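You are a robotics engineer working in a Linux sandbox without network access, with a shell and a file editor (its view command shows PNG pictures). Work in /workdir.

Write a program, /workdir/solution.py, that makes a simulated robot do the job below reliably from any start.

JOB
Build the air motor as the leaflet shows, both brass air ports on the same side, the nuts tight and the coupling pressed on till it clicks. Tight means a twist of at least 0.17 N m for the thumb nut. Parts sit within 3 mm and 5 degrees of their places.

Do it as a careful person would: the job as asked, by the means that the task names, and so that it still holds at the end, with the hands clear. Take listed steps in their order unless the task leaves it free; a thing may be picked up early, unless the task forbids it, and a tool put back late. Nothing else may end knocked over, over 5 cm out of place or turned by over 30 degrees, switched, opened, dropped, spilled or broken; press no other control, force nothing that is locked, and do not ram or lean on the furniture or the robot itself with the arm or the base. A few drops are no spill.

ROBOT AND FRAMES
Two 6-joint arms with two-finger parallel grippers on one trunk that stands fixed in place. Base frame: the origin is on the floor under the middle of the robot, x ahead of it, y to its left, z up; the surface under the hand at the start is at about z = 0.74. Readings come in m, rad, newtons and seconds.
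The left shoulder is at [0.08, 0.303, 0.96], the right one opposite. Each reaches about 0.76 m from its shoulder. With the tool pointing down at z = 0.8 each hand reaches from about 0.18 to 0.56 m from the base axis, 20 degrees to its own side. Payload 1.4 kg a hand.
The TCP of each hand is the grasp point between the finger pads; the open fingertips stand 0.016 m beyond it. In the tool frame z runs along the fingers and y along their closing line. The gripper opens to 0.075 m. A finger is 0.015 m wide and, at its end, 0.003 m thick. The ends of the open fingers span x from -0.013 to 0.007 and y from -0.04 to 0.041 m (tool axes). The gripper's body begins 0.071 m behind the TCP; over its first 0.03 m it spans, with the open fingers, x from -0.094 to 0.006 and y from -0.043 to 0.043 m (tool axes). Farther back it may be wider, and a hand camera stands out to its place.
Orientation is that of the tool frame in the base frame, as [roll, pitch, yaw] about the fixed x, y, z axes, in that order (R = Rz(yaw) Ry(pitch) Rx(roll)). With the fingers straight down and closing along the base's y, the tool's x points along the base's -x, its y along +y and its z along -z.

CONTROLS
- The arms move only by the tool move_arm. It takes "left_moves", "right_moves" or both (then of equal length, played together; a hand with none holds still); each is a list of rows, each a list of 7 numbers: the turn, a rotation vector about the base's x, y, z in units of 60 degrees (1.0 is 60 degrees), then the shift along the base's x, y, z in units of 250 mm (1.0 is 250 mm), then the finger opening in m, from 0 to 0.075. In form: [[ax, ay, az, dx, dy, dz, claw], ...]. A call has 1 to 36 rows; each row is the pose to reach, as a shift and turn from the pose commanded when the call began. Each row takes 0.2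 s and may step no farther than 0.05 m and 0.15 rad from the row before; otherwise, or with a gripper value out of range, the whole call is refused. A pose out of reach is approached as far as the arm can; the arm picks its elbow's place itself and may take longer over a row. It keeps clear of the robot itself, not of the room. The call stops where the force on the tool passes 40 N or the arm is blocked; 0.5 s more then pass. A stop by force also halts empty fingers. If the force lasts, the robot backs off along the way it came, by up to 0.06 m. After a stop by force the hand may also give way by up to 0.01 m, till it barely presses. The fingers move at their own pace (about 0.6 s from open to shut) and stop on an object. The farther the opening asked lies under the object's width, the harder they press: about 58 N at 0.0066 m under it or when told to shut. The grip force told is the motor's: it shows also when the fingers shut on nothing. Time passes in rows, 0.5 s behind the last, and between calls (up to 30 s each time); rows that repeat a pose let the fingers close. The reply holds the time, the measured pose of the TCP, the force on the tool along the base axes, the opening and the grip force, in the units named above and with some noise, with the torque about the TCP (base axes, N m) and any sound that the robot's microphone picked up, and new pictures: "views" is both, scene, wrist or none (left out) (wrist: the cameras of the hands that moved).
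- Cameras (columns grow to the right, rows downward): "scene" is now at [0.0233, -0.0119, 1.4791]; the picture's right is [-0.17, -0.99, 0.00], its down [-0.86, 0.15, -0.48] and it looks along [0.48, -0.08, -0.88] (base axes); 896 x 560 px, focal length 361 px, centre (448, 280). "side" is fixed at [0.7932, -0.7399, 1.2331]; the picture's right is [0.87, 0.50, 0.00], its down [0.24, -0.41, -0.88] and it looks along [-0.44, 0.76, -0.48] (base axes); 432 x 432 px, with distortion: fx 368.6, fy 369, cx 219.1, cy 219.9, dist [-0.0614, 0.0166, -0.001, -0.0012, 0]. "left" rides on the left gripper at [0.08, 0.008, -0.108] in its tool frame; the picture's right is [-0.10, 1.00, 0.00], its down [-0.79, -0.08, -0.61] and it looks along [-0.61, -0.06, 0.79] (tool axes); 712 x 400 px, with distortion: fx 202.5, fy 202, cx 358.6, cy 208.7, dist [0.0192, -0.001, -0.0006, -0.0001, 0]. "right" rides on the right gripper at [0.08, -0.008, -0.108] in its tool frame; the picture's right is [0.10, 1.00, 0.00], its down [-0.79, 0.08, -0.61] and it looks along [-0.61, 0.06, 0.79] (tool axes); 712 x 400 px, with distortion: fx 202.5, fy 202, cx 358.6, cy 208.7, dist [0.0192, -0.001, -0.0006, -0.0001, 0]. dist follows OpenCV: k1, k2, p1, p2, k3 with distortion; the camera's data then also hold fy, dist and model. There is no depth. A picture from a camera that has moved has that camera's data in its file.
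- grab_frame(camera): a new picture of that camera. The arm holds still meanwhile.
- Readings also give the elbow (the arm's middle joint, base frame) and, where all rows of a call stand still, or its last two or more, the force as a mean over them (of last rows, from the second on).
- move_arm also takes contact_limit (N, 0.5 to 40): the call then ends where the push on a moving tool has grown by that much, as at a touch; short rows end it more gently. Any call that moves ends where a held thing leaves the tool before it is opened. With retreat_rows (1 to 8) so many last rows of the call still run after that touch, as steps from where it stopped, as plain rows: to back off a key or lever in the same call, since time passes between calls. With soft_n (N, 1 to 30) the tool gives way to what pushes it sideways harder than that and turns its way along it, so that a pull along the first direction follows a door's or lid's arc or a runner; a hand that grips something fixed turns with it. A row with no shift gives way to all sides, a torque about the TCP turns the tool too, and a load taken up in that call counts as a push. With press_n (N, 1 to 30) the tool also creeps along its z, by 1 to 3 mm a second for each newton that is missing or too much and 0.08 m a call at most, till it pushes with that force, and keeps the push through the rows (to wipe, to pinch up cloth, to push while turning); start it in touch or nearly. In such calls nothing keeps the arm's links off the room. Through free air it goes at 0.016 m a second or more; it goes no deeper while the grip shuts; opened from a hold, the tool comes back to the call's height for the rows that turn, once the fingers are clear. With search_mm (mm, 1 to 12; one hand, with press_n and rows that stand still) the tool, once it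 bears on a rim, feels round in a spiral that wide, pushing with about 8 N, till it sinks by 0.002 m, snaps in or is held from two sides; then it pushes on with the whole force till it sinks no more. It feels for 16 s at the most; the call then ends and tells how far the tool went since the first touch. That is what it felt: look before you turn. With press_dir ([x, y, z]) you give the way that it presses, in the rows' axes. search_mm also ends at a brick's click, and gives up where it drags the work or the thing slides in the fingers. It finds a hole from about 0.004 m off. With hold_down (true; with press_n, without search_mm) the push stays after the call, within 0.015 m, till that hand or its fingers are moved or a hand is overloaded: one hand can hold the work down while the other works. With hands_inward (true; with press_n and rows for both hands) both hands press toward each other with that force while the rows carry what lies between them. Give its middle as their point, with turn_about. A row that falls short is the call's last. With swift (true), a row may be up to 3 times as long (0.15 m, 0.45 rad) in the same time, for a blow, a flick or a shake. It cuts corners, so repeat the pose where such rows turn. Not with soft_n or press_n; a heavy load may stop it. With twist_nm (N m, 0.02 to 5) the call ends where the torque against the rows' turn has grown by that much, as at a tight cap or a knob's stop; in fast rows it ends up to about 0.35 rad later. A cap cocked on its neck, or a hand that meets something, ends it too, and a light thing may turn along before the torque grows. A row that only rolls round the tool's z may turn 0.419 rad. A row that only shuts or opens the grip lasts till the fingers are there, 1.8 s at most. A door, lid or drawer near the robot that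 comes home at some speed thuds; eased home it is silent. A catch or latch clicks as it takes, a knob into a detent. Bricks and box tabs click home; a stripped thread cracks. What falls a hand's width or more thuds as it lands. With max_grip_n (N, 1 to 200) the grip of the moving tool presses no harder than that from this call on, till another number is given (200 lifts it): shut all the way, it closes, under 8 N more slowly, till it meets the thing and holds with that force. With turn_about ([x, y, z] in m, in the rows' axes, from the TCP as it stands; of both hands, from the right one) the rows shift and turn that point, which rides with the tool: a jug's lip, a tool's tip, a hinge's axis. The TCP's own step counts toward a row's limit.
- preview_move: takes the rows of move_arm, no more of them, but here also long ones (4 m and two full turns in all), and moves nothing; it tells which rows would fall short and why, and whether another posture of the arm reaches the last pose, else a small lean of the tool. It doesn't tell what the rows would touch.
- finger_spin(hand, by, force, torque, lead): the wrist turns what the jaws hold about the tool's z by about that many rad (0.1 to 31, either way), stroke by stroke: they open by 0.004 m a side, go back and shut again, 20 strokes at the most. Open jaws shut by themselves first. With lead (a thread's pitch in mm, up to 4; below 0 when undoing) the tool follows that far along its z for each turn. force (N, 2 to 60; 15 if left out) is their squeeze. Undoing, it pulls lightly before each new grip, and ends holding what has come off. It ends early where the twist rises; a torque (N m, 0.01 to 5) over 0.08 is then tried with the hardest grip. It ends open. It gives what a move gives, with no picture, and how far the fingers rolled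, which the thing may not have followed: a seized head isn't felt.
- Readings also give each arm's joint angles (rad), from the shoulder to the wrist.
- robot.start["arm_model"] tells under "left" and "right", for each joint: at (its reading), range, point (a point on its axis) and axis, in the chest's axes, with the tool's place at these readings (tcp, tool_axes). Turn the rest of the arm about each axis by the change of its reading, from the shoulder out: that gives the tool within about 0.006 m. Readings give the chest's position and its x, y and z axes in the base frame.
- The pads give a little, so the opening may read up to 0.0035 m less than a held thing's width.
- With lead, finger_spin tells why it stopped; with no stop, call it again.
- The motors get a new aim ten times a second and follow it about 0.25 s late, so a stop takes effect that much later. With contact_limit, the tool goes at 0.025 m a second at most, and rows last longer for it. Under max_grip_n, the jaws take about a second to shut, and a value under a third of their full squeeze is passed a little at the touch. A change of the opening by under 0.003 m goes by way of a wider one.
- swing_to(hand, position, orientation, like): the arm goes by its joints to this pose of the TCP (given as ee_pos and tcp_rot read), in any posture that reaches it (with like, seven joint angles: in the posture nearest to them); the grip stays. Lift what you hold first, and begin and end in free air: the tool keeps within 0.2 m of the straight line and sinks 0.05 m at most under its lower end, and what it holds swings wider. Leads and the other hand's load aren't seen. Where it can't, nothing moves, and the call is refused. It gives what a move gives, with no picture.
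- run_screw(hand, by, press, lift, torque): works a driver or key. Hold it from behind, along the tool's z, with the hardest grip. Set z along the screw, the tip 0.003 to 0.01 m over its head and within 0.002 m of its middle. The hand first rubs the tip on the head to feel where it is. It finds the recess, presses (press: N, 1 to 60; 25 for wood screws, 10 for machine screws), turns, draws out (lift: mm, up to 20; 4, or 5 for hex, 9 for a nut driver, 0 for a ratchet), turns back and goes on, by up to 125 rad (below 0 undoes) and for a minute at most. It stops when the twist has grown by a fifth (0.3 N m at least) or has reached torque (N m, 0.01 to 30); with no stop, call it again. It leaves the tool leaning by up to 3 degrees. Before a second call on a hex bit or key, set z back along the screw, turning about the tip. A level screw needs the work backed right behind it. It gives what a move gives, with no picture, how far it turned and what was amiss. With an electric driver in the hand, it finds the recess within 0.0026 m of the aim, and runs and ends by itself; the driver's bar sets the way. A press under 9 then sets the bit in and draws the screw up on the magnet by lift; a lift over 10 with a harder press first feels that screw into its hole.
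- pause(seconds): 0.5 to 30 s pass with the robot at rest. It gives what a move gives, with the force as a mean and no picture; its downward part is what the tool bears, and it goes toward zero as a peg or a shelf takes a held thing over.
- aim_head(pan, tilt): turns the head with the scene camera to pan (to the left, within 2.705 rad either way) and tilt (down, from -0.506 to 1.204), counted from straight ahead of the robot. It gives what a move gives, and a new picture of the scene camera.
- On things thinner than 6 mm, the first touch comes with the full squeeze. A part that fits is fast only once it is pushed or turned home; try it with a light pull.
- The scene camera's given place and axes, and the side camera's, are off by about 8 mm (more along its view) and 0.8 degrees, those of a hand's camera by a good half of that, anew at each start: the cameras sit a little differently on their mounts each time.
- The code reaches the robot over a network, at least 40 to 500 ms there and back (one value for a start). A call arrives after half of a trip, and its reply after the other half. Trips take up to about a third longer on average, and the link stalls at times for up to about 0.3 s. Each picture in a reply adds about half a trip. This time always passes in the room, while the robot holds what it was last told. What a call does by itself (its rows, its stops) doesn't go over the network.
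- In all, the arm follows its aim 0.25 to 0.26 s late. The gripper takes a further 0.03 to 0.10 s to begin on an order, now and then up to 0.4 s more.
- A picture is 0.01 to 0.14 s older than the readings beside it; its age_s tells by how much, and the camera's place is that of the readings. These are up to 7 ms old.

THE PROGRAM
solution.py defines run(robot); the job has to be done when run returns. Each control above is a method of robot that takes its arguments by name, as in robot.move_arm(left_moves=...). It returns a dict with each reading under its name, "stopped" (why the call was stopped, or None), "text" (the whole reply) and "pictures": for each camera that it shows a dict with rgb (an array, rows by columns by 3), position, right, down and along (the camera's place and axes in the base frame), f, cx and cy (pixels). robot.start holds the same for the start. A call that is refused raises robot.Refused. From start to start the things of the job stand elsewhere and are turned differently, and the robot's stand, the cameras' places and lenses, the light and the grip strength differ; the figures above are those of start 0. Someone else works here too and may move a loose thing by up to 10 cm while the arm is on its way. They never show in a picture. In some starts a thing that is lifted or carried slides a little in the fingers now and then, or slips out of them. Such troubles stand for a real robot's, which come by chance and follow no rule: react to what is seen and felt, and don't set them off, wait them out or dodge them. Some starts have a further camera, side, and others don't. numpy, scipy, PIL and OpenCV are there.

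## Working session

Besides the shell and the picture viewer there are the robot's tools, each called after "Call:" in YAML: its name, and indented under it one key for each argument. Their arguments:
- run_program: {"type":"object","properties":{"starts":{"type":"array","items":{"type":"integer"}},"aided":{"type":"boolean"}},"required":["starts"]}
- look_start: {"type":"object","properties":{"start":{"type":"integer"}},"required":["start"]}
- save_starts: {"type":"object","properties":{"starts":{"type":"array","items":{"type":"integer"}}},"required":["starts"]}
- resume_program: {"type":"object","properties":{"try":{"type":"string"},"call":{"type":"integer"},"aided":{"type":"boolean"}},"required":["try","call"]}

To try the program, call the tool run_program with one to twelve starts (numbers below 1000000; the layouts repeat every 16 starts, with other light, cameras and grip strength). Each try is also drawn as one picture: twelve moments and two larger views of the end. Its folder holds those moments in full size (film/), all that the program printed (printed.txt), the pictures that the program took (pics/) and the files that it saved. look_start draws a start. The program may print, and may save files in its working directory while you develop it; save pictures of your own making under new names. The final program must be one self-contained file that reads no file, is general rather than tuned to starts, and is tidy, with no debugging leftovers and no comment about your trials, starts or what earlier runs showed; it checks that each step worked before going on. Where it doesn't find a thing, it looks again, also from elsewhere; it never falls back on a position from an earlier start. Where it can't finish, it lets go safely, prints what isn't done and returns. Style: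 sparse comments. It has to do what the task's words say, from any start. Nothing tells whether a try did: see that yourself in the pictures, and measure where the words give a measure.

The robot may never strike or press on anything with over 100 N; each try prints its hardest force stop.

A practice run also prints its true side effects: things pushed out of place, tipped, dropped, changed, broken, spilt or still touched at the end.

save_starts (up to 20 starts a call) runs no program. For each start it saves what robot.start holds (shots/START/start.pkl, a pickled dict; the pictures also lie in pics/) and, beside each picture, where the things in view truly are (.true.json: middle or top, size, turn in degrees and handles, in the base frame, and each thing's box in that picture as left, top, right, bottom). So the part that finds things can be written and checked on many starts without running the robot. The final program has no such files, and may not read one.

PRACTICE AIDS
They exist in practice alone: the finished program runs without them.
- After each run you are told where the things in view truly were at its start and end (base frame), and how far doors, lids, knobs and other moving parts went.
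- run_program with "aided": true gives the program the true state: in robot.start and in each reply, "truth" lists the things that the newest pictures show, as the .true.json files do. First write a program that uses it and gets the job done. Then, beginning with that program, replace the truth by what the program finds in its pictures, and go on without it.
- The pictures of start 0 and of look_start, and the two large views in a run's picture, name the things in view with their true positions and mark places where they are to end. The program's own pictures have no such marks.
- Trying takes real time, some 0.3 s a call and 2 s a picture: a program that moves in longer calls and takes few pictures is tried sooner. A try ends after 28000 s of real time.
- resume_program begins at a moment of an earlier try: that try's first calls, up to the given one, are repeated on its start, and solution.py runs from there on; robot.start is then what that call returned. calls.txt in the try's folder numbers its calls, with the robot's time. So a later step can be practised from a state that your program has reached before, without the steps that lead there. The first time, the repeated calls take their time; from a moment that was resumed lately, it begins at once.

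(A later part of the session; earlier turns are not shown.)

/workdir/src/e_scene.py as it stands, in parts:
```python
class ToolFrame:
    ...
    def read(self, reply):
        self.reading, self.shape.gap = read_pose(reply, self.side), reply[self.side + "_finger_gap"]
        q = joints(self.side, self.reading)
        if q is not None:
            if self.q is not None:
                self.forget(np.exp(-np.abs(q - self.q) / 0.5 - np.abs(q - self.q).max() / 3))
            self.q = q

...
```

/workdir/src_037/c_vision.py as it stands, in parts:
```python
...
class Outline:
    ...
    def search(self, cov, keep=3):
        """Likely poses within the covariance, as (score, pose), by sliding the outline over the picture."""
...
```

```bash
cd /workdir; sed -n 34,150p runs/038_start53/dev.log | cut -c1-230
```

```text
  48  122.9 STEP the lower bearing
  48  122.9 PICK bearing left 1.68 [524.5, 347.6, 786.6] yaw -180.0 lean 180.0 [340.5, -0.6, 772.5] yaw 89.8 lean 180.0
  50  130.8   look l 1.8s bear 0.83/0.49/0 bear* 0.80/0.57/0 nut 0.92/0.81/2 nut 0.90/0.82/0  | dbea [-0.1, -0.9, -0.5, 0.1, 0.1, -0.2] Ebe[-0.3, 2.4, 0.1] z26-34
  53  135.2   look l 0.5s bear 0.75/0.47/0 bear* 0.70/0.53/0 nut 0.92/0.83/0 nut 0.89/0.83/0  | dbea [0.1, 0.2, 0.3, 0.0, -0.0, -0.0] Ebe[-0.5, 2.7, 0.1] z26-34
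  57  140.6   look l 2.6s bear* 0.72/0.53/3 bear 0.74/0.46/2 nut 0.92/0.84/2 nut 0.90/0.84/0  | dbea [-0.1, 0.7, -0.1, 0.0, 0.0, 0.1] Ebe[-0.5, 2.9, 0.2] z26-34
  57  140.6   at grip [-0.1, -0.0, -1.4]
  60  144.8   look l 0.6s bear 0.75/0.47/0 bear* 0.74/0.54/0 nut 0.92/0.83/1 nut 0.88/0.84/0  | dbea [-0.1, -0.3, 0.2, -0.0, 0.0, -0.1] Ebe[-0.6, 3.1, 0.2] z26-34
  64  150.3   look l 1.8s bear* 0.70/0.53/2 bear 0.75/0.46/1 nut 0.91/0.83/2 nut 0.89/0.84/0  | dbea [0.4, 0.4, 0.4, 0.0, -0.1, 0.1] Ebe[-0.6, 3.2, 0.2] z26-34
  64  150.3   at grip [-0.6, 0.0, 1.1]
  65  152.9   closed bearing 0.0245
  67  154.6   look l 1.4s bear 0.75/0.47/0 bear* 0.84/0.51/2 nut 0.90/0.83/0 nut 0.88/0.83/0  | dbea [-0.5, 0.1, -0.2, -0.0, 0.4, -0.0] Ebe[-0.5, 3.3, 0.6] z47-55
  69  161.6   look l 1.3s bear* 0.84/0.49/0 nut 0.92/0.87/0 base* 0.87/0.61/0 vane 0.77/0.45/5 vane 0.90/0.75/0  | dbea [0.0, -0.0, -0.0, 0.0, -0.0, -0.0] Ebe[-1.9, 4.2, 0.6] z100-108 Eba[-2.0, 4.0, 0.0] z0-82 y-0
  73  168.0   look l 2.0s base* 0.85/0.37/2 bear* 0.66/0.31/1 vane 0.83/0.40/3 vane 0.96/0.74/2 vane 0.96/0.77/1  | dbea [-0.0, -0.0, -0.0, 0.0, -0.1, -0.0] Ebe[-1.7, 5.0, 0.7] z20-28 Eba[-2.2, 4.1, 0.0] z0-82 y-0
  75  172.5   lined up [0.6, -0.8, 1.4] read-cmd [-1.4, 0.9, 0.4] F [-1.7, 0.8, 0.7] Tq [0.02, -0.01, 0.01] gap 0.0245
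  76  174.4   lower bearing 4.0 [0.3, -0.2, 6.0] read-cmd [-0.9, 0.9, 3.1] F [-2.7, 1.0, 0.9] Tq [-0.05, -0.03, 0.0] gap 0.0245
  77  179.5   wiggle 2.0 [0.2, 0.0, 5.8] read-cmd [1.5, -1.2, 6.3] F [-1.3, 0.4, 2.7] Tq [0.02, 0.03, -0.01] gap 0.0245
  78  184.6   wiggle 4.0 [0.1, 0.3, 5.9] read-cmd [1.2, -1.3, 6.4] F [-0.3, 0.4, 2.3] Tq [0.09, -0.02, -0.01] gap 0.0245
  82  189.0   look l 3.0s base* 0.84/0.37/1 bear* 0.67/0.31/0 vane 0.81/0.41/2 vane 0.95/0.74/2 vane 0.95/0.77/1  | dbea [-0.2, -0.0, -0.0, -0.0, -0.0, 0.0] Ebe[-2.4, 4.6, 1.3] z19-27 Eba[-2.5, 4.3, 0.0] z0-82 y-0
  84  193.3   lined up [0.1, -0.1, 0.7] read-cmd [-0.4, -0.4, 1.1] F [-0.4, 0.4, -0.2] Tq [-0.03, 0.03, -0.02] gap 0.0245
  85  195.2   lower bearing 4.0 [0.2, 0.1, 6.1] read-cmd [-0.5, -0.2, 3.6] F [0.0, -0.6, 2.1] Tq [-0.02, 0.0, -0.01] gap 0.0245
  86  200.2   wiggle 2.0 [0.6, 0.0, 6.1] read-cmd [2.2, -1.6, 6.6] F [-2.1, 2.0, 1.7] Tq [0.04, -0.04, -0.03] gap 0.0244
  87  205.3   wiggle 4.0 [0.4, 0.1, 6.1] read-cmd [2.1, -2.0, 6.6] F [-0.4, 2.2, 2.9] Tq [0.02, 0.01, -0.01] gap 0.0244
  91  209.7   look l 0.5s base* 0.85/0.38/1 bear* 0.71/0.31/0 vane 0.81/0.41/4 vane 0.95/0.74/0 vane 0.96/0.77/0  | dbea [0.2, -0.0, 0.0, -0.0, -0.8, 0.0] Ebe[-2.3, 5.1, 1.0] z20-28 Eba[-2.6, 4.4, 0.0] z0-82 y-1
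  93  213.9   lined up [-0.0, -0.9, 1.4] read-cmd [0.6, 0.5, 0.3] F [-1.6, 2.4, 0.6] Tq [-0.02, -0.01, 0.01] gap 0.0244
  94  215.5   lower bearing 4.0 [-0.4, 0.1, 7.4] read-cmd [0.5, -0.2, 4.4] F [0.2, -0.2, 2.1] Tq [0.02, 0.01, 0.0] gap 0.0244
  95  220.7   wiggle 2.0 [0.2, 0.3, 6.1] read-cmd [2.8, -1.5, 6.6] F [-0.7, 0.1, 3.6] Tq [0.0, 0.05, -0.01] gap 0.0244
  96  225.8   wiggle 4.0 [0.5, 0.2, 6.0] read-cmd [2.9, -1.1, 6.5] F [-1.8, 2.2, 2.8] Tq [0.04, 0.03, -0.02] gap 0.0244
  96  225.8 TROUBLE Trouble('the bearing does not go in') 
  96  225.8 CHECKPOINT 96 trouble
 100  235.9   look h 1.8s cyli* 0.92/0.79/0 plat* 0.92/0.84/0 bear* 0.80/0.57/0 base* 0.84/0.78/0 nut* 0.79/0.63/0 roto* 0.85/0.31/0 nut* 0.82/0.61/0 coup* 0.86/0.47/0 vane 0.81/0.57/0 bear 0.92/0.66/0 vane* 0.83/0.03/0 vane* 0.83
 100  235.9 PICK bearing left 3.54 [242.5, 442.6, 949.4] yaw 179.8 lean 179.9 [339.8, -0.9, 771.3] yaw 89.4 lean 179.5
 102  242.7   look l 1.5s bear* 0.83/0.49/0 nut 0.91/0.88/0 base* 0.87/0.60/0 vane 0.78/0.44/4 vane 0.89/0.76/0  | dbea [0.0, 0.0, 0.0, 0.0, 0.5, -0.0] Ebe[-3.0, 4.7, 1.1] z95-103 Eba[-2.6, 4.1, 0.0] z0-82 y-1
 106  249.0   look l 0.6s base* 0.85/0.37/2 bear* 0.72/0.30/1 vane 0.82/0.42/3 vane 0.96/0.75/0 vane 0.96/0.77/0  | dbea [-0.0, -0.0, 0.0, -0.0, -0.1, 0.0] Ebe[-2.7, 4.6, 1.2] z20-28 Eba[-2.5, 4.2, 0.0] z0-82 y-1
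 108  253.2   lined up [-0.4, 0.3, -0.4] read-cmd [0.6, -0.1, 1.8] F [-0.9, 1.2, 0.6] Tq [0.04, 0.03, -0.01] gap 0.0244
 109  255.1   lower bearing 4.0 [0.1, 0.0, 6.2] read-cmd [0.3, 0.2, 3.8] F [-0.9, 0.9, 1.3] Tq [-0.05, 0.01, -0.02] gap 0.0244
 110  260.1   wiggle 2.0 [0.6, -0.6, 6.1] read-cmd [3.4, -1.2, 6.6] F [0.6, -0.9, 2.4] Tq [0.03, -0.02, -0.02] gap 0.0244
 111  265.2   wiggle 4.0 [1.0, -0.7, 6.0] read-cmd [3.6, -0.7, 6.5] F [-1.0, 0.9, 3.1] Tq [0.06, 0.02, -0.02] gap 0.0244
 115  269.6   look l 0.5s base* 0.84/0.37/1 bear* 0.68/0.30/1 vane 0.82/0.41/2 vane 0.97/0.75/0 vane 0.96/0.77/0  | dbea [-0.3, -0.0, -0.0, -0.0, 0.2, 0.0] Ebe[-2.3, 5.3, 1.0] z19-27 Eba[-2.3, 4.4, 0.0] z0-82 y0
 117  273.9   lined up [0.3, -0.4, 0.0] read-cmd [1.5, -0.5, 1.5] F [-0.1, 0.7, -0.2] Tq [0.0, 0.04, -0.01] gap 0.0244
 118  275.8   lower bearing 4.0 [0.8, 0.1, 6.3] read-cmd [1.5, 0.1, 3.8] F [1.1, -1.1, 2.2] Tq [0.04, 0.01, -0.02] gap 0.0244
 119  280.8   wiggle 2.0 [1.0, 0.3, 6.0] read-cmd [3.7, -1.7, 6.5] F [-1.1, 1.9, 2.7] Tq [0.01, 0.03, -0.01] gap 0.0244
 120  285.9   wiggle 4.0 [1.2, 0.1, 6.1] read-cmd [4.0, -1.4, 6.5] F [2.6, -1.8, 1.8] Tq [0.01, 0.05, -0.05] gap 0.0244
 124  290.2   look l 1.2s base* 0.85/0.37/1 bear* 0.70/0.33/0 vane 0.83/0.41/1 vane 0.96/0.74/1 vane 0.95/0.77/0  | dbea [0.1, -0.0, 0.1, 0.0, -0.5, 0.0] Ebe[-3.0, 4.6, 0.8] z20-28 Eba[-2.6, 4.7, 0.0] z0-82 y-0
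 126  294.8   lined up [0.1, -0.5, -0.6] read-cmd [0.7, -0.1, 1.5] F [-0.8, 0.9, 0.8] Tq [0.04, 0.02, 0.02] gap 0.0244
 127  296.7   lower bearing 4.0 [0.2, 0.2, 6.2] read-cmd [0.5, -0.1, 3.4] F [-0.6, 0.1, 2.0] Tq [-0.08, -0.02, 0.01] gap 0.0244
 128  301.8   wiggle 2.0 [0.6, -0.1, 5.8] read-cmd [3.4, -1.6, 6.3] F [-1.2, 2.3, 1.8] Tq [0.04, 0.0, -0.02] gap 0.0244
 129  306.9   wiggle 4.0 [0.4, -0.1, 5.9] read-cmd [3.4, -1.8, 6.4] F [-0.4, 0.8, 2.3] Tq [0.02, 0.01, -0.03] gap 0.0244
 129  306.9 TROUBLE Trouble('the bearing does not go in') 
 129  306.9 CHECKPOINT 129 trouble
 132  315.5   look l 1.3s plat 0.79/0.88/1 bear 0.92/0.40/0 bear* 0.81/0.49/0 base 0.89/0.47/0  | dbea [0.0, 0.0, 0.0, -0.0, 0.4, 0.0] Ebe[-2.4, 4.9, 0.4] z23-31
 135  319.8   look l 0.9s plat 0.81/0.87/2 bear 0.92/0.37/1 bear* 0.73/0.49/0 base 0.89/0.45/0  | dbea [-0.0, -0.0, 0.0, -0.0, -0.0, -0.0] Ebe[-2.3, 4.9, 1.3] z3-11
 137  323.8   set down [-1.6, -0.1, -0.7] read-cmd [3.3, 1.1, 1.2] F [1.5, -0.7, 2.4] Tq [0.04, -0.06, -0.01] gap 0.0245
 141  328.2   look l 0.5s plat 0.82/0.89/0 bear* 0.73/0.55/0 bear 0.93/0.40/2 base 0.90/0.48/0  | dbea [0.4, 0.0, 0.4, -0.0, -0.0, 0.2] Ebe[-1.7, 4.4, 0.0] z0-8
 143  334.9   look h 1.3s cyli* 0.92/0.79/0 plat* 0.92/0.84/0 bear* 0.84/0.30/1 bear* 0.79/0.57/0 base* 0.84/0.76/1 nut* 0.81/0.63/0 roto* 0.86/0.32/0 nut* 0.81/0.61/0 coup* 0.86/0.47/0 vane 0.82/0.58/0 bear 0.92/0.67/0 vane* 0.83
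 146  342.3   look l 1.1s plat 0.81/0.87/0 bear 0.79/0.53/0 base 0.89/0.50/0 bear 0.89/0.49/0 coup 0.84/0.59/0 
 146  342.3   look l 0.5s bear* 0.79/0.53/0  | dbea [-0.2, 0.0, 0.1, -1.7, 1.0, 0.0] Ebe[-1.8, 4.4, 0.1] z0-8
 148  347.3   look l 1.3s cyli 0.95/0.89/0 bear 0.86/0.41/0 bear 0.89/0.46/0 nut 0.90/0.77/0 roto 0.75/0.33/1 
 148  347.3   look l 0.4s bear* 0.89/0.40/0  | dbea [0.2, 0.3, -0.4, 0.8, 0.4, 0.0] Ebe[-1.5, 4.4, -0.7] z0-8
 148  347.3   bearing [362.5, 240.5, 739.3] yaw 0.0 lean 0.9
 148  347.3 PICK bearing left 2.14 [359.8, 241.7, 760.4] yaw 150.0 lean 160.0 [340.2, 3.5, 772.5] yaw 88.4 lean 159.9
 150  353.5   look l 2.0s plat 0.88/0.85/1 bear* 0.80/0.48/0 bear 0.92/0.38/0 base 0.88/0.42/0  | dbea [0.6, 0.2, 0.1, -0.0, -0.1, 0.2] Ebe[-1.7, 4.3, -0.0] z0-8
 153  358.0   look l 0.9s plat 0.89/0.84/1 bear* 0.82/0.41/0 bear 0.91/0.32/1 base 0.93/0.28/0  | dbea [0.0, -0.2, 0.3, 0.0, -0.0, -0.1] Ebe[-1.7, 4.4, -0.0] z0-8
 157  363.4   look l 1.3s plat 0.89/0.84/0 bear* 0.72/0.38/0 base 0.93/0.26/0 roto 0.65/0.42/1  | dbea [0.1, -0.2, 0.1, 0.0, 0.0, -0.0] Ebe[-1.7, 4.7, -0.0] z0-8
 157  363.4   at grip [-0.3, -1.0, 1.6]
 160  367.8   look l 0.4s plat 0.88/0.83/3 bear* 0.79/0.43/1 bear 0.91/0.33/1 base 0.93/0.29/1  | dbea [-0.1, -0.8, -0.0, -0.0, 0.0, -0.1] Ebe[-1.7, 4.6, -0.0] z0-8
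 164  373.1   look l 0.5s plat 0.91/0.84/2 bear* 0.73/0.38/1 base 0.94/0.25/0 roto 0.63/0.42/4  | dbea [0.2, 0.5, 0.2, 0.0, 0.0, 0.1] Ebe[-1.7, 4.8, -0.0] z0-8
 164  373.1   at grip [1.4, -0.4, 1.6]
 165  375.5   closed bearing 0.0246
 167  377.2   look l 1.5s plat 0.90/0.84/0 bear 0.91/0.34/1 bear* 0.81/0.37/0 base 0.92/0.30/0  | dbea [0.1, -0.1, 0.1, -0.0, -0.0, 0.0] Ebe[-1.9, 4.9, -0.2] z23-31
 169  383.8   look l 0.7s bear* 0.80/0.41/0 base* 0.85/0.57/0 nut 0.92/0.91/1 vane 0.83/0.47/1 vane 0.96/0.74/1  | dbea [0.0, -0.0, 0.0, -0.1, -0.1, 0.0] Ebe[-2.6, 4.1, 0.5] z95-103 t1 Eba[-2.2, 4.8, 0.0] z0-82 y-1
 173  390.3   look l 0.5s base* 0.83/0.38/2 bear* 0.77/0.26/0 vane 0.84/0.37/1 vane 0.94/0.73/0 vane 0.97/0.76/0  | dbea [-0.0, -0.0, -0.0, -0.0, -0.0, 0.0] Ebe[-2.3, 4.5, 0.3] z20-28 Eba[-2.2, 4.9, 0.0] z0-82 y-1
 175  394.5   lined up [-0.3, -0.6, -0.6] read-cmd [1.2, -0.2, 0.4] F [-3.0, 2.3, 0.8] Tq [0.02, -0.02, 0.03] gap 0.0246
 176  396.4   lower bearing 4.0 [0.6, -0.1, 7.8] read-cmd [1.2, 0.1, 4.0] F [0.6, -1.1, 3.0] Tq [0.08, 0.04, 0.01] gap 0.0246
 177  401.5   wiggle 2.0 [-0.4, 0.1, 7.7] read-cmd [3.7, -4.4, 8.4] F [0.1, 0.1, 3.2] Tq [0.02, 0.08, -0.04] gap 0.0246
 178  406.6   wiggle 4.0 [-4.5, -1.9, 7.4] read-cmd [5.5, -8.2, 8.2] F [-0.5, 0.7, 3.7] Tq [0.01, 0.04, -0.06] gap 0.0246
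 182  410.9   look l 1.8s base* 0.82/0.37/0 bear* 0.74/0.26/0 vane 0.83/0.37/1 vane 0.95/0.72/2 vane 0.97/0.75/0  | dbea [-0.0, 0.0, -0.1, -0.1, -0.2, 0.0] Ebe[-2.9, 4.4, -0.4] z20-28 Eba[-2.1, 4.9, 0.0] z0-82 y-1
 184  415.3   lined up [0.5, -1.3, 1.5] read-cmd [-0.1, 0.8, 0.7] F [-0.2, 1.2, 0.6] Tq [-0.04, 0.03, 0.0] gap 0.0246
 185  417.2   lower bearing 4.0 [-0.9, -0.6, 7.8] read-cmd [0.7, -0.6, 5.3] F [-0.9, 0.3, 0.9] Tq [0.02, 0.07, -0.01] gap 0.0246
 186  422.3   wiggle 2.0 [-4.0, -2.4, 7.4] read-cmd [5.1, -7.3, 8.3] F [0.4, -0.7, 3.0] Tq [0.01, 0.07, -0.02] gap 0.0246
 187  427.4   wiggle 4.0 [-3.8, -3.9, 7.6] read-cmd [6.6, -7.1, 8.5] F [1.1, -1.2, 3.5] Tq [0.01, 0.07, -0.06] gap 0.0246
 191  431.7   look l 3.0s base* 0.84/0.37/1 bear* 0.77/0.25/0 vane 0.83/0.37/2 vane 0.95/0.74/3 vane 0.97/0.75/1  | dbea [-0.0, 0.0, -0.0, 0.1, 0.1, 0.0] Ebe[-2.1, 4.6, -0.2] z20-28 Eba[-2.0, 4.8, 0.0] z0-82 y-1
 193  436.0   lined up [0.5, -1.6, 0.5] read-cmd [0.1, 1.3, 0.5] F [-1.4, 1.4, 0.8] Tq [0.03, 0.01, 0.0] gap 0.0246
 194  437.9   lower bearing 4.0 [0.8, 0.8, 7.7] read-cmd [-0.4, 1.3, 4.4] F [-1.5, 1.7, 3.4] Tq [0.0, 0.01, -0.02] gap 0.0246
 195  443.0   wiggle 2.0 [-1.7, -0.4, 7.6] read-cmd [3.6, -4.8, 8.3] F [0.2, -0.4, 4.0] Tq [0.06, 0.04, 0.01] gap 0.0246
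 196  448.1   wiggle 4.0 [-3.7, -2.4, 7.5] read-cmd [5.5, -6.5, 8.3] F [-0.8, -0.8, 2.9] Tq [0.02, 0.03, 0.0] gap 0.0246
 196  448.1 TROUBLE Trouble('the bearing does not go in') 
 196  448.1 CHECKPOINT 196 trouble
 200  458.3   look h 2.9s cyli* 0.92/0.79/0 plat* 0.92/0.85/0 bear* 0.80/0.57/0 base* 0.85/0.77/0 nut* 0.79/0.63/0 roto* 0.84/0.32/0 nut* 0.81/0.61/0 coup* 0.86/0.46/0 vane 0.83/0.57/0 bear 0.91/0.66/0 vane* 0.84/0.03/0 vane* 0.83
 203  466.2   look l 0.6s plat 0.88/0.85/0 bear 0.89/0.35/1 bear* 0.82/0.38/0 base 0.91/0.32/1  | dbea [-0.0, 0.0, 0.1, 0.2, 0.3, -0.0] Ebe[-1.9, 3.9, 0.4] z24-32
 206  470.3   look l 1.8s plat 0.91/0.85/0 bear* 0.79/0.37/1 roto 0.67/0.40/3 base 0.93/0.27/0  | dbea [-0.1, 0.0, 0.0, 0.1, 0.3, -0.0] Ebe[-1.8, 4.9, 0.4] z5-13
 208  474.7   set down [-0.3, -0.5, -0.1] read-cmd [0.7, 1.9, 1.4] F [0.8, 0.4, 3.6] Tq [-0.07, 0.07, -0.07] gap 0.0246
 212  479.1   look l 0.8s plat 0.89/0.85/0 bear* 0.80/0.45/0 bear 0.91/0.35/0 base 0.91/0.32/0  | dbea [0.3, -0.1, 0.1, -0.0, -0.0, -0.0] Ebe[-1.7, 4.8, -0.0] z0-8
 212  479.1 PICK bearing left 3.14 [357.8, 243.3, 760.4] yaw 149.9 lean 160.0 [340.5, 3.6, 772.5] yaw 88.4 lean 159.9
 214  482.9   look l 1.0s plat 0.87/0.85/1 bear* 0.79/0.47/0 bear 0.91/0.38/1 base 0.88/0.41/0  | dbea [0.1, 0.4, 0.1, 0.0, -0.0, 0.1] Ebe[-1.7, 4.9, -0.0] z0-8
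 217  487.3   look l 1.8s plat 0.90/0.85/0 bear* 0.78/0.42/0 bear 0.91/0.32/1 base 0.93/0.28/0  | dbea [0.2, -0.1, -0.1, 0.0, 0.0, 0.0] Ebe[-1.6, 4.9, -0.0] z0-8
 221  492.7   look l 0.6s plat 0.90/0.85/11 bear* 0.72/0.38/1 roto 0.65/0.41/1 base 0.94/0.25/1  | dbea [-0.5, -0.7, 0.3, -0.0, 0.1, -0.1] Ebe[-1.6, 5.0, -0.0] z0-8
 221  492.7   at grip [0.6, 0.3, 1.2]
 222  495.2   closed bearing 0.0245
 224  496.9   look l 0.6s plat 0.89/0.85/0 bear 0.90/0.34/0 bear* 0.79/0.37/0 base 0.91/0.32/1  | dbea [0.2, -0.1, 0.2, 0.0, -0.0, -0.0] Ebe[-1.9, 4.4, 0.2] z22-30
 226  503.2   look l 0.4s bear* 0.81/0.40/0 base* 0.86/0.57/0 nut 0.92/0.91/1 vane 0.86/0.47/1 vane 0.95/0.80/0  | dbea [0.0, -0.0, 0.0, -0.0, -0.1, 0.0] Ebe[-2.4, 4.2, 0.3] z96-104 Eba[-2.2, 4.7, 0.0] z0-82 y-1
 230  509.4   look l 1.0s base* 0.85/0.39/2 bear* 0.79/0.25/0 vane 0.84/0.37/2 vane 0.95/0.74/1 vane 0.97/0.76/0  | dbea [-0.0, -0.0, -0.0, -0.0, -0.0, 0.0] Ebe[-2.7, 4.3, 0.7] z20-28 Eba[-2.1, 4.6, 0.0] z0-82 y-1
 232  513.5   lined up [-0.0, 0.9, 0.4] read-cmd [1.8, -0.1, 0.3] F [0.9, 0.6, 0.7] Tq [-0.02, 0.05, 0.02] gap 0.0245
 233  515.3   lower bearing 4.0 [-0.6, 0.1, 7.2] read-cmd [1.6, -0.2, 3.7] F [0.9, 0.1, 2.7] Tq [0.02, 0.07, -0.04] gap 0.0245
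 234  520.4   wiggle 2.0 [0.4, -0.6, 7.1] read-cmd [5.0, -2.9, 7.8] F [-0.5, 0.1, 3.4] Tq [0.04, 0.12, -0.06] gap 0.0245
 235  525.6   wiggle 4.0 [0.1, -0.4, 7.0] read-cmd [4.9, -3.0, 7.7] F [0.1, 0.6, 4.3] Tq [0.07, 0.15, -0.02] gap 0.0245
 239  530.0   look l 0.4s base* 0.84/0.39/1 bear* 0.77/0.26/0 vane 0.85/0.36/2 vane 0.97/0.73/0 vane 0.97/0.76/0  | dbea [0.0, -0.0, -0.0, -0.2, -0.3, 0.0] Ebe[-1.8, 4.7, 0.5] z19-27 Eba[-1.8, 4.8, 0.0] z0-82 y-1
 241  534.1   lined up [1.2, -0.3, 0.6] read-cmd [0.3, 0.6, 0.7] F [-1.2, 1.0, 0.2] Tq [-0.02, 0.04, 0.0] gap 0.0245
 242  536.0   lower bearing 4.0 [0.5, 1.0, 7.1] read-cmd [-0.1, 1.0, 4.1] F [-1.8, 2.4, 1.9] Tq [0.02, 0.02, 0.0] gap 0.0245
 243  541.0   wiggle 2.0 [0.1, -0.1, 7.1] read-cmd [3.8, -2.9, 7.9] F [1.3, -0.1, 3.8] Tq [0.09, 0.15, -0.02] gap 0.0245
 244  546.2   wiggle 4.0 [-0.7, 0.1, 6.9] read-cmd [3.6, -3.8, 7.7] F [0.3, -0.6, 3.3] Tq [0.05, 0.04, 0.0] gap 0.0245
 248  550.6   look l 1.2s base* 0.83/0.39/0 bear* 0.77/0.24/0 vane 0.86/0.38/1 vane 0.97/0.74/1 vane 0.97/0.76/0  | dbea [-0.0, 0.0, 0.0, 0.0, 0.0, 0.0] Ebe[-2.2, 5.0, 0.1] z21-29 Eba[-1.8, 4.8, 0.0] z0-82 y-1
 250  555.0   lined up [0.8, -0.2, 0.4] read-cmd [1.2, -0.3, 1.0] F [-0.6, 0.8, -1.1] Tq [0.03, 0.05, -0.01] gap 0.0245
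 251  556.8   lower bearing 4.0 [0.1, 0.8, 7.2] read-cmd [0.8, -0.2, 4.4] F [0.9, -0.7, 2.7] Tq [0.07, 0.06, 0.01] gap 0.0245
 252  561.9   wiggle 2.0 [0.0, -0.3, 7.0] read-cmd [4.6, -3.8, 7.7] F [1.0, -0.8, 2.0] Tq [0.1, 0.13, -0.06] gap 0.0245
 253  567.0   wiggle 4.0 [-0.2, -0.5, 6.8] read-cmd [4.7, -4.1, 7.6] F [0.7, 0.3, 3.2] Tq [0.05, 0.12, -0.03] gap 0.0245
 253  567.0 TROUBLE Trouble('the bearing does not go in') 
 253  567.0 CHECKPOINT 253 trouble
```

```bash
cd /workdir; cat > dev/s_bear.py <<'E'
import glob,re,sys
for f in sorted(glob.glob('runs/03[3-9]*/dev.log')+glob.glob('runs/04*/dev.log')):
    L=open(f).read().split('\n'); on=False; out=[]
    for l in L:
        if 'STEP' in l: on=sys.argv[1] in l
        if not on: continue
        if 'PICK' in l: out.append('\n    P%s%.0f'%(l.split()[4][0],180-float(l.split()[12])))
        m=re.search(r'at grip (\[.*?\])',l)
        if m: out.append('g%s'%m.group(1).split(',')[2][:-1].strip())
        m=re.search(r'Ebe\[(.*?)\]',l)
        if m: e=m.group(1).split(',')[2].strip()
        m=re.search(r'(lower|wiggle) .*?(\[.*?\])',l)
        if m: out.append('%s%s(e%s)'%(m.group(1)[0],m.group(2).replace(' ',''),e))
        m=re.search(r'press (\[.*?\])',l)
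        if m: out.append('press%s'%m.group(1).replace(' ',''))
        if 'INSPECT' in l: out.append('I'+l.split('[')[1].split(']')[0].replace(' ',''))
    if out: print(f.split('/')[1],' '.join(out)[:420])
E
python3 dev/s_bear.py "lower bearing" | grep -v "^038_start53" | cut -c1-260 | head -90
```

```text
033_start16 
    Pl0 g-1.8 l[0.1,0.4,10.4](e0.4) w[-0.6,-2.7,10.4](e0.4) w[-0.8,-3.2,10.2](e0.4) l[-0.2,-0.3,10.7](e-0.3) w[3.0,-1.0,10.6](e-0.3) w[3.9,-0.4,10.5](e-0.3) l[0.1,-0.1,10.0](e-0.9) w[-0.4,-3.3,9.9](e-0.9) w[-0.6,-3.1,9.8](e-0.9) 
    Pl0 g0.1 l[-0.3,1.5,8.5](e0.6) w[0.5,-0.9,4.6](e0.6) press[1.4,0.3,-0.6] I-0.0,-0.0,-1.3
033_start18 
    Pl0 g1.0 l[0.8,-0.7,6.1](e-0.6) w[-0.2,-0.5,4.1](e-0.6) press[0.2,1.4,0.6] I0.0,0.3,1.4
033_start19 
    Pl0 g0.2 l[0.1,-0.7,6.5](e-0.6) w[-0.3,0.1,5.0](e-0.6) press[0.9,1.4,0.5] I0.0,0.2,-0.2
033_start21 
    Pl0 g0.4 l[0.4,0.1,5.6](e-1.6) press[0.3,0.9,-6.0] I0.0,0.3,2.9
033_start23 
    Pl0 g0.3 l[-0.1,-0.8,4.5](e-0.4) press[-0.1,1.8,0.2] I0.1,0.4,-0.3
033_start26 
    Pl0 g-0.2 l[-0.2,0.0,5.0](e-0.2) press[0.7,0.4,0.4] I-0.0,-0.0,-1.2
033_start27 
    Pl0 g2.6 l[0.3,-0.6,6.3](e0.2) w[-0.2,0.6,6.3](e0.2) w[-0.2,0.6,6.2](e0.2) l[0.1,0.1,6.6](e-0.4) w[-0.3,-0.1,6.1](e-0.4) w[-0.5,-0.1,6.1](e-0.4) l[-1.3,0.1,7.7](e-0.3) w[-0.0,0.2,6.0](e-0.3) w[0.4,1.1,6.3](e-0.3) 
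    Pl0 g0.2 l[-0.1,0.3,8.3](e1.5) w[-0.2,0.9,7.9](e1.5) w[-0.2,-0.1,7.9](e1.5) l[-0.2,-0.0,7.7](e1.8) w[-0.7,0.6,7.2](e1.8) w[-0.9,1.4,7.5](e1.8) l[-0.2,0.3,7.8](e2.1) w[-0.5,0.6,7.6](e2.1) w[-0.8,0.7
033_start30 
    Pl0 g0.0 l[1.1,-0.0,6.4](e-0.0) w[-0.5,0.6,3.9](e-0.0) press[0.3,-0.2,0.4] I-0.0,0.1,0.8
033_start31 
    Pl0 g0.7 l[0.5,-0.0,6.6](e0.1) w[0.3,-0.8,5.5](e0.1) press[0.9,0.5,0.1] I0.0,0.2,0.6
035_start16 
    Pl20 g0.5 l[-0.5,0.4,6.6](e0.4) w[0.0,-0.2,5.8](e0.4) w[-0.4,0.2,5.7](e0.4) l[0.2,-0.3,5.8](e0.1) w[0.6,-0.1,5.7](e0.1) w[0.7,-0.4,5.5](e0.1) press[-0.6,-1.1,-0.1] I-0.0,-0.0,-2.8
035_start19 
    Pl20 g0.2 l[-0.6,-0.1,6.4](e-0.0) w[-0.5,0.0,5.7](e-0.0) w[-1.0,0.4,5.7](e-0.0) l[-0.5,-0.1,5.7](e-0.3) w[0.4,-0.6,5.5](e-0.3) press[1.8,-0.0,0.3] I0.0,0.1,-1.1
035_start23 
    Pl0 g-0.6 l[-0.4,0.3,3.9](e-0.5) press[0.1,1.2,0.4] I0.0,0.2,-0.1
037_start32 
    Pl20 g1.2 l[0.1,-0.5,7.6](e0.1) w[-0.1,-0.7,7.5](e0.1) w[-1.7,0.2,7.6](e0.1) l[0.1,0.1,7.5](e-0.3) w[-0.4,-0.3,7.4](e-0.3) w[-0.3,-0.0,7.4](e-0.3) l[-0.8,-0.0,7.1](e-0.1) w[-1.0,0.3,7.1](e-0.1) w[-0.6,-0.0,7.0](e-0.1) 
    Pl0 g-1.2 l[-0.3,0.5,5.7](e0.6) w[0.2,0.8,3.3](e0.6) press[0.9,-0.4,-0.1] I0.0,0.1,0.3
037_start33 
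    Pl0 g0.1 l[-1.2,-0.8,8.1](e0.6) w[0.4,0.8,4.8](e0.6) press[0.3,1.1,-0.7] I-0.0,0.0,-0.9
037_start34 
    Pl0 g2.4 g0.1 l[-0.6,-0.1,5.3](e-0.7) w[-0.1,0.6,3.6](e-0.7) press[1.2,0.0,1.0] I0.0,0.1,-1.6
037_start36 
    Pl0 g0.6 l[-0.6,0.2,7.5](e0.5) w[0.1,0.4,4.4](e0.5) press[1.0,0.8,-0.0] I-0.0,-0.0,-1.7
037_start38 
    Pl0 g0.5 l[0.4,-0.8,5.1](e0.3) w[0.7,0.2,5.2](e0.3) press[0.2,0.6,0.3] I-0.0,-0.1,0.8
037_start40 
    Pl20 g-2.0 g-2.1 g-1.9 l[-0.2,-0.1,4.5](e0.5) press[0.0,-0.0,-0.0] I0.0,0.1,0.7
037_start41 
    Pl20 g-3.1 g-0.7 l[-0.4,-0.2,4.8](e-1.0) w[-0.4,-0.1,4.7](e-1.0) press[0.3,0.9,0.8] I0.0,0.0,0.3
037_start42 
    Pl0 g-0.3 l[-0.4,-0.6,6.2](e-0.2) w[0.6,0.3,3.7](e-0.2) press[-0.1,1.0,0.6] I-0.0,-0.0,-0.5
037_start43 
    Pl0 g-0.6 l[0.1,-0.5,6.0](e0.6) w[1.5,-0.4,5.7](e0.6) w[1.6,-0.5,5.7](e0.6) l[0.5,0.8,8.2](e1.1) w[1.6,-0.4,5.7](e1.1) w[1.5,-0.4,5.7](e1.1) l[0.6,-0.1,6.1](e0.5) w[0.6,0.5,5.6](e0.5) press[0.5,0.7,-0.2] I0.0,0.1,-1.2
037_start44 
    Pl0 g-0.0 l[0.6,0.4,4.5](e0.7) press[-0.8,-0.6,0.2] I-0.0,0.1,0.4
037_start45 
    Pl27 g-1.1 l[-0.6,0.1,6.9](e0.6) w[-0.1,0.9,2.9](e0.6) press[0.0,-0.1,1.1] I-0.0,0.0,0.9
037_start46 
    Pl0 g2.3 g-0.1 l[-0.5,-0.2,6.6](e0.0) w[0.2,0.8,4.5](e0.0) press[0.3,1.1,-0.1] I0.0,0.1,-1.7
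038_start49 
    Pl0 g1.7 g0.7 l[0.1,-0.2,5.3](e0.7) w[0.6,0.4,5.1](e0.7) press[0.5,0.8,-0.1] I0.0,0.1,-1.5
038_start50 
    Pl0 g-0.9 l[-1.3,-1.5,7.5](e-0.0) w[0.6,1.0,3.6](e-0.0) press[0.3,1.0,0.7] I0.0,-0.0,0.6
038_start51 
    Pl20 g-0.4 l[-0.7,-0.2,5.6](e-0.9) w[-1.0,0.5,5.6](e-0.9) w[-0.6,0.5,5.6](e-0.9) l[-0.6,-0.3,5.6](e-0.5) w[-0.9,0.2,5.4](e-0.5) press[1.4,-0.9,0.0] I0.0,0.1,-1.3
038_start52 
    Pl0 g-0.5 l[-0.4,-0.0,6.8](e-0.5) w[0.3,-0.5,4.9](e-0.5) press[0.4,0.8,1.0] I-0.0,-0.1,0.6
    Pl0 g-1.4 g1.1 l[0.3,-0.2,6.0](e0.7) w[0.2,0.0,5.8](e0.7) w[0.1,0.3,5.9](e0.7) l[0.2,0.1,6.1](e1.3) w[0.6,0.0,6.1](e1.3) w[0.4,0.1,6.1](e1.3) l[-0.4,0.1,7.4](e1.0) w[0.2,0.3,6.1](e1.0) w[0.5,0.2,6.0](e1.0) 
    Pl0 l[0.1,0.0,6.2](e1.2) w[0.6,-0.6,6.1](e1.2) w[1.0,-0.7,6.0](e1.2) l[0.8,0.1,6.3](e1.0) w[1.0,0.3,6.0](e1.0) w[1.2,0.1,6.1](e1.0) l[0.2,0.2,6.2](e0.8) w[0.6,-0.1,5.8](e0.8) w[0.4,-0.1,5.9](e0.8) 
    Pl
038_start55 
    Pl0 g-2.6 g-2.1 g1.7 l[-0.5,-0.5,5.1](e-1.5) w[-0.3,0.5,4.9](e-1.5) press[0.8,0.1,0.5] I-0.0,0.0,-0.2
038_start56 
    Pl20 g0.2 l[-0.1,-0.3,6.1](e-0.3) w[-0.9,0.9,6.2](e-0.3) w[-0.7,0.6,6.3](e-0.3) l[-0.2,-0.4,6.2](e0.4) w[-0.4,0.1,6.1](e0.4) w[-0.6,0.5,5.9](e0.4) l[0.2,-0.4,6.1](e0.5) w[0.1,-0.0,5.9](e0.5) w[-0.1,0.1,5.9](e0.5) 
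    Pl0 l[-0.2,0.1,6.2](e0.3) w[0.0,0.4,6.1](e0.3) w[-0.2,0.9,6.1](e0.3) l[-0.2,-0.1,6.0](e0.7) w[0.0,-0.2,5.8](e0.7) w[0.2,-0.3,5.8](e0.7) l[0.3,-0.4,6.1](e0.2) w[-0.1,0.1,6.0](e0.2) w[-0.2,0.5,6.0](e
038_start57 
    Pl0 g-1.1 l[-0.2,-0.5,5.8](e-0.7) w[-0.2,0.8,1.7](e-0.7) press[-0.0,0.7,-0.1] I0.0,0.0,-0.2
038_start58 
    Pl0 g-0.3 l[-0.3,-0.3,4.1](e-0.3) press[0.9,0.3,0.1] I-0.0,-0.0,-0.0
038_start59 
    Pl0 g-0.4 l[-0.1,0.8,9.1](e1.4) w[1.2,0.4,6.4](e1.4) w[2.1,-0.5,6.3](e1.4) l[0.6,0.1,8.0](e1.6) w[1.7,0.6,6.5](e1.6) w[1.9,0.6,6.5](e1.6) l[-0.8,-0.5,9.0](e1.8) w[2.1,0.5,6.6](e1.8) w[2.0,0.7,6.6](e1.8) 
    Pl30 g0.6 l[-0.9,-0.4,6.7](e-0.2) w[-1.0,0.6,6.6](e-0.2) w[-0.9,0.5,6.6](e-0.2) l[-0.2,-0.5,6.3](e-0.4) w[-0.6,-0.2,6.1](e-0.4) w[-0.7,0.0,6.2](e-0.4) l[-0.2,-0.7,6.6](e0.1) w[-0.8,0.4,6.4](e0.1) w[-1.1,-0.0
038_start63 
    Pl0 g-0.3 l[-0.4,-0.3,6.2](e0.1) w[-0.2,0.5,4.1](e0.1) press[-0.4,1.3,-0.1] I-0.0,0.0,-0.2
```

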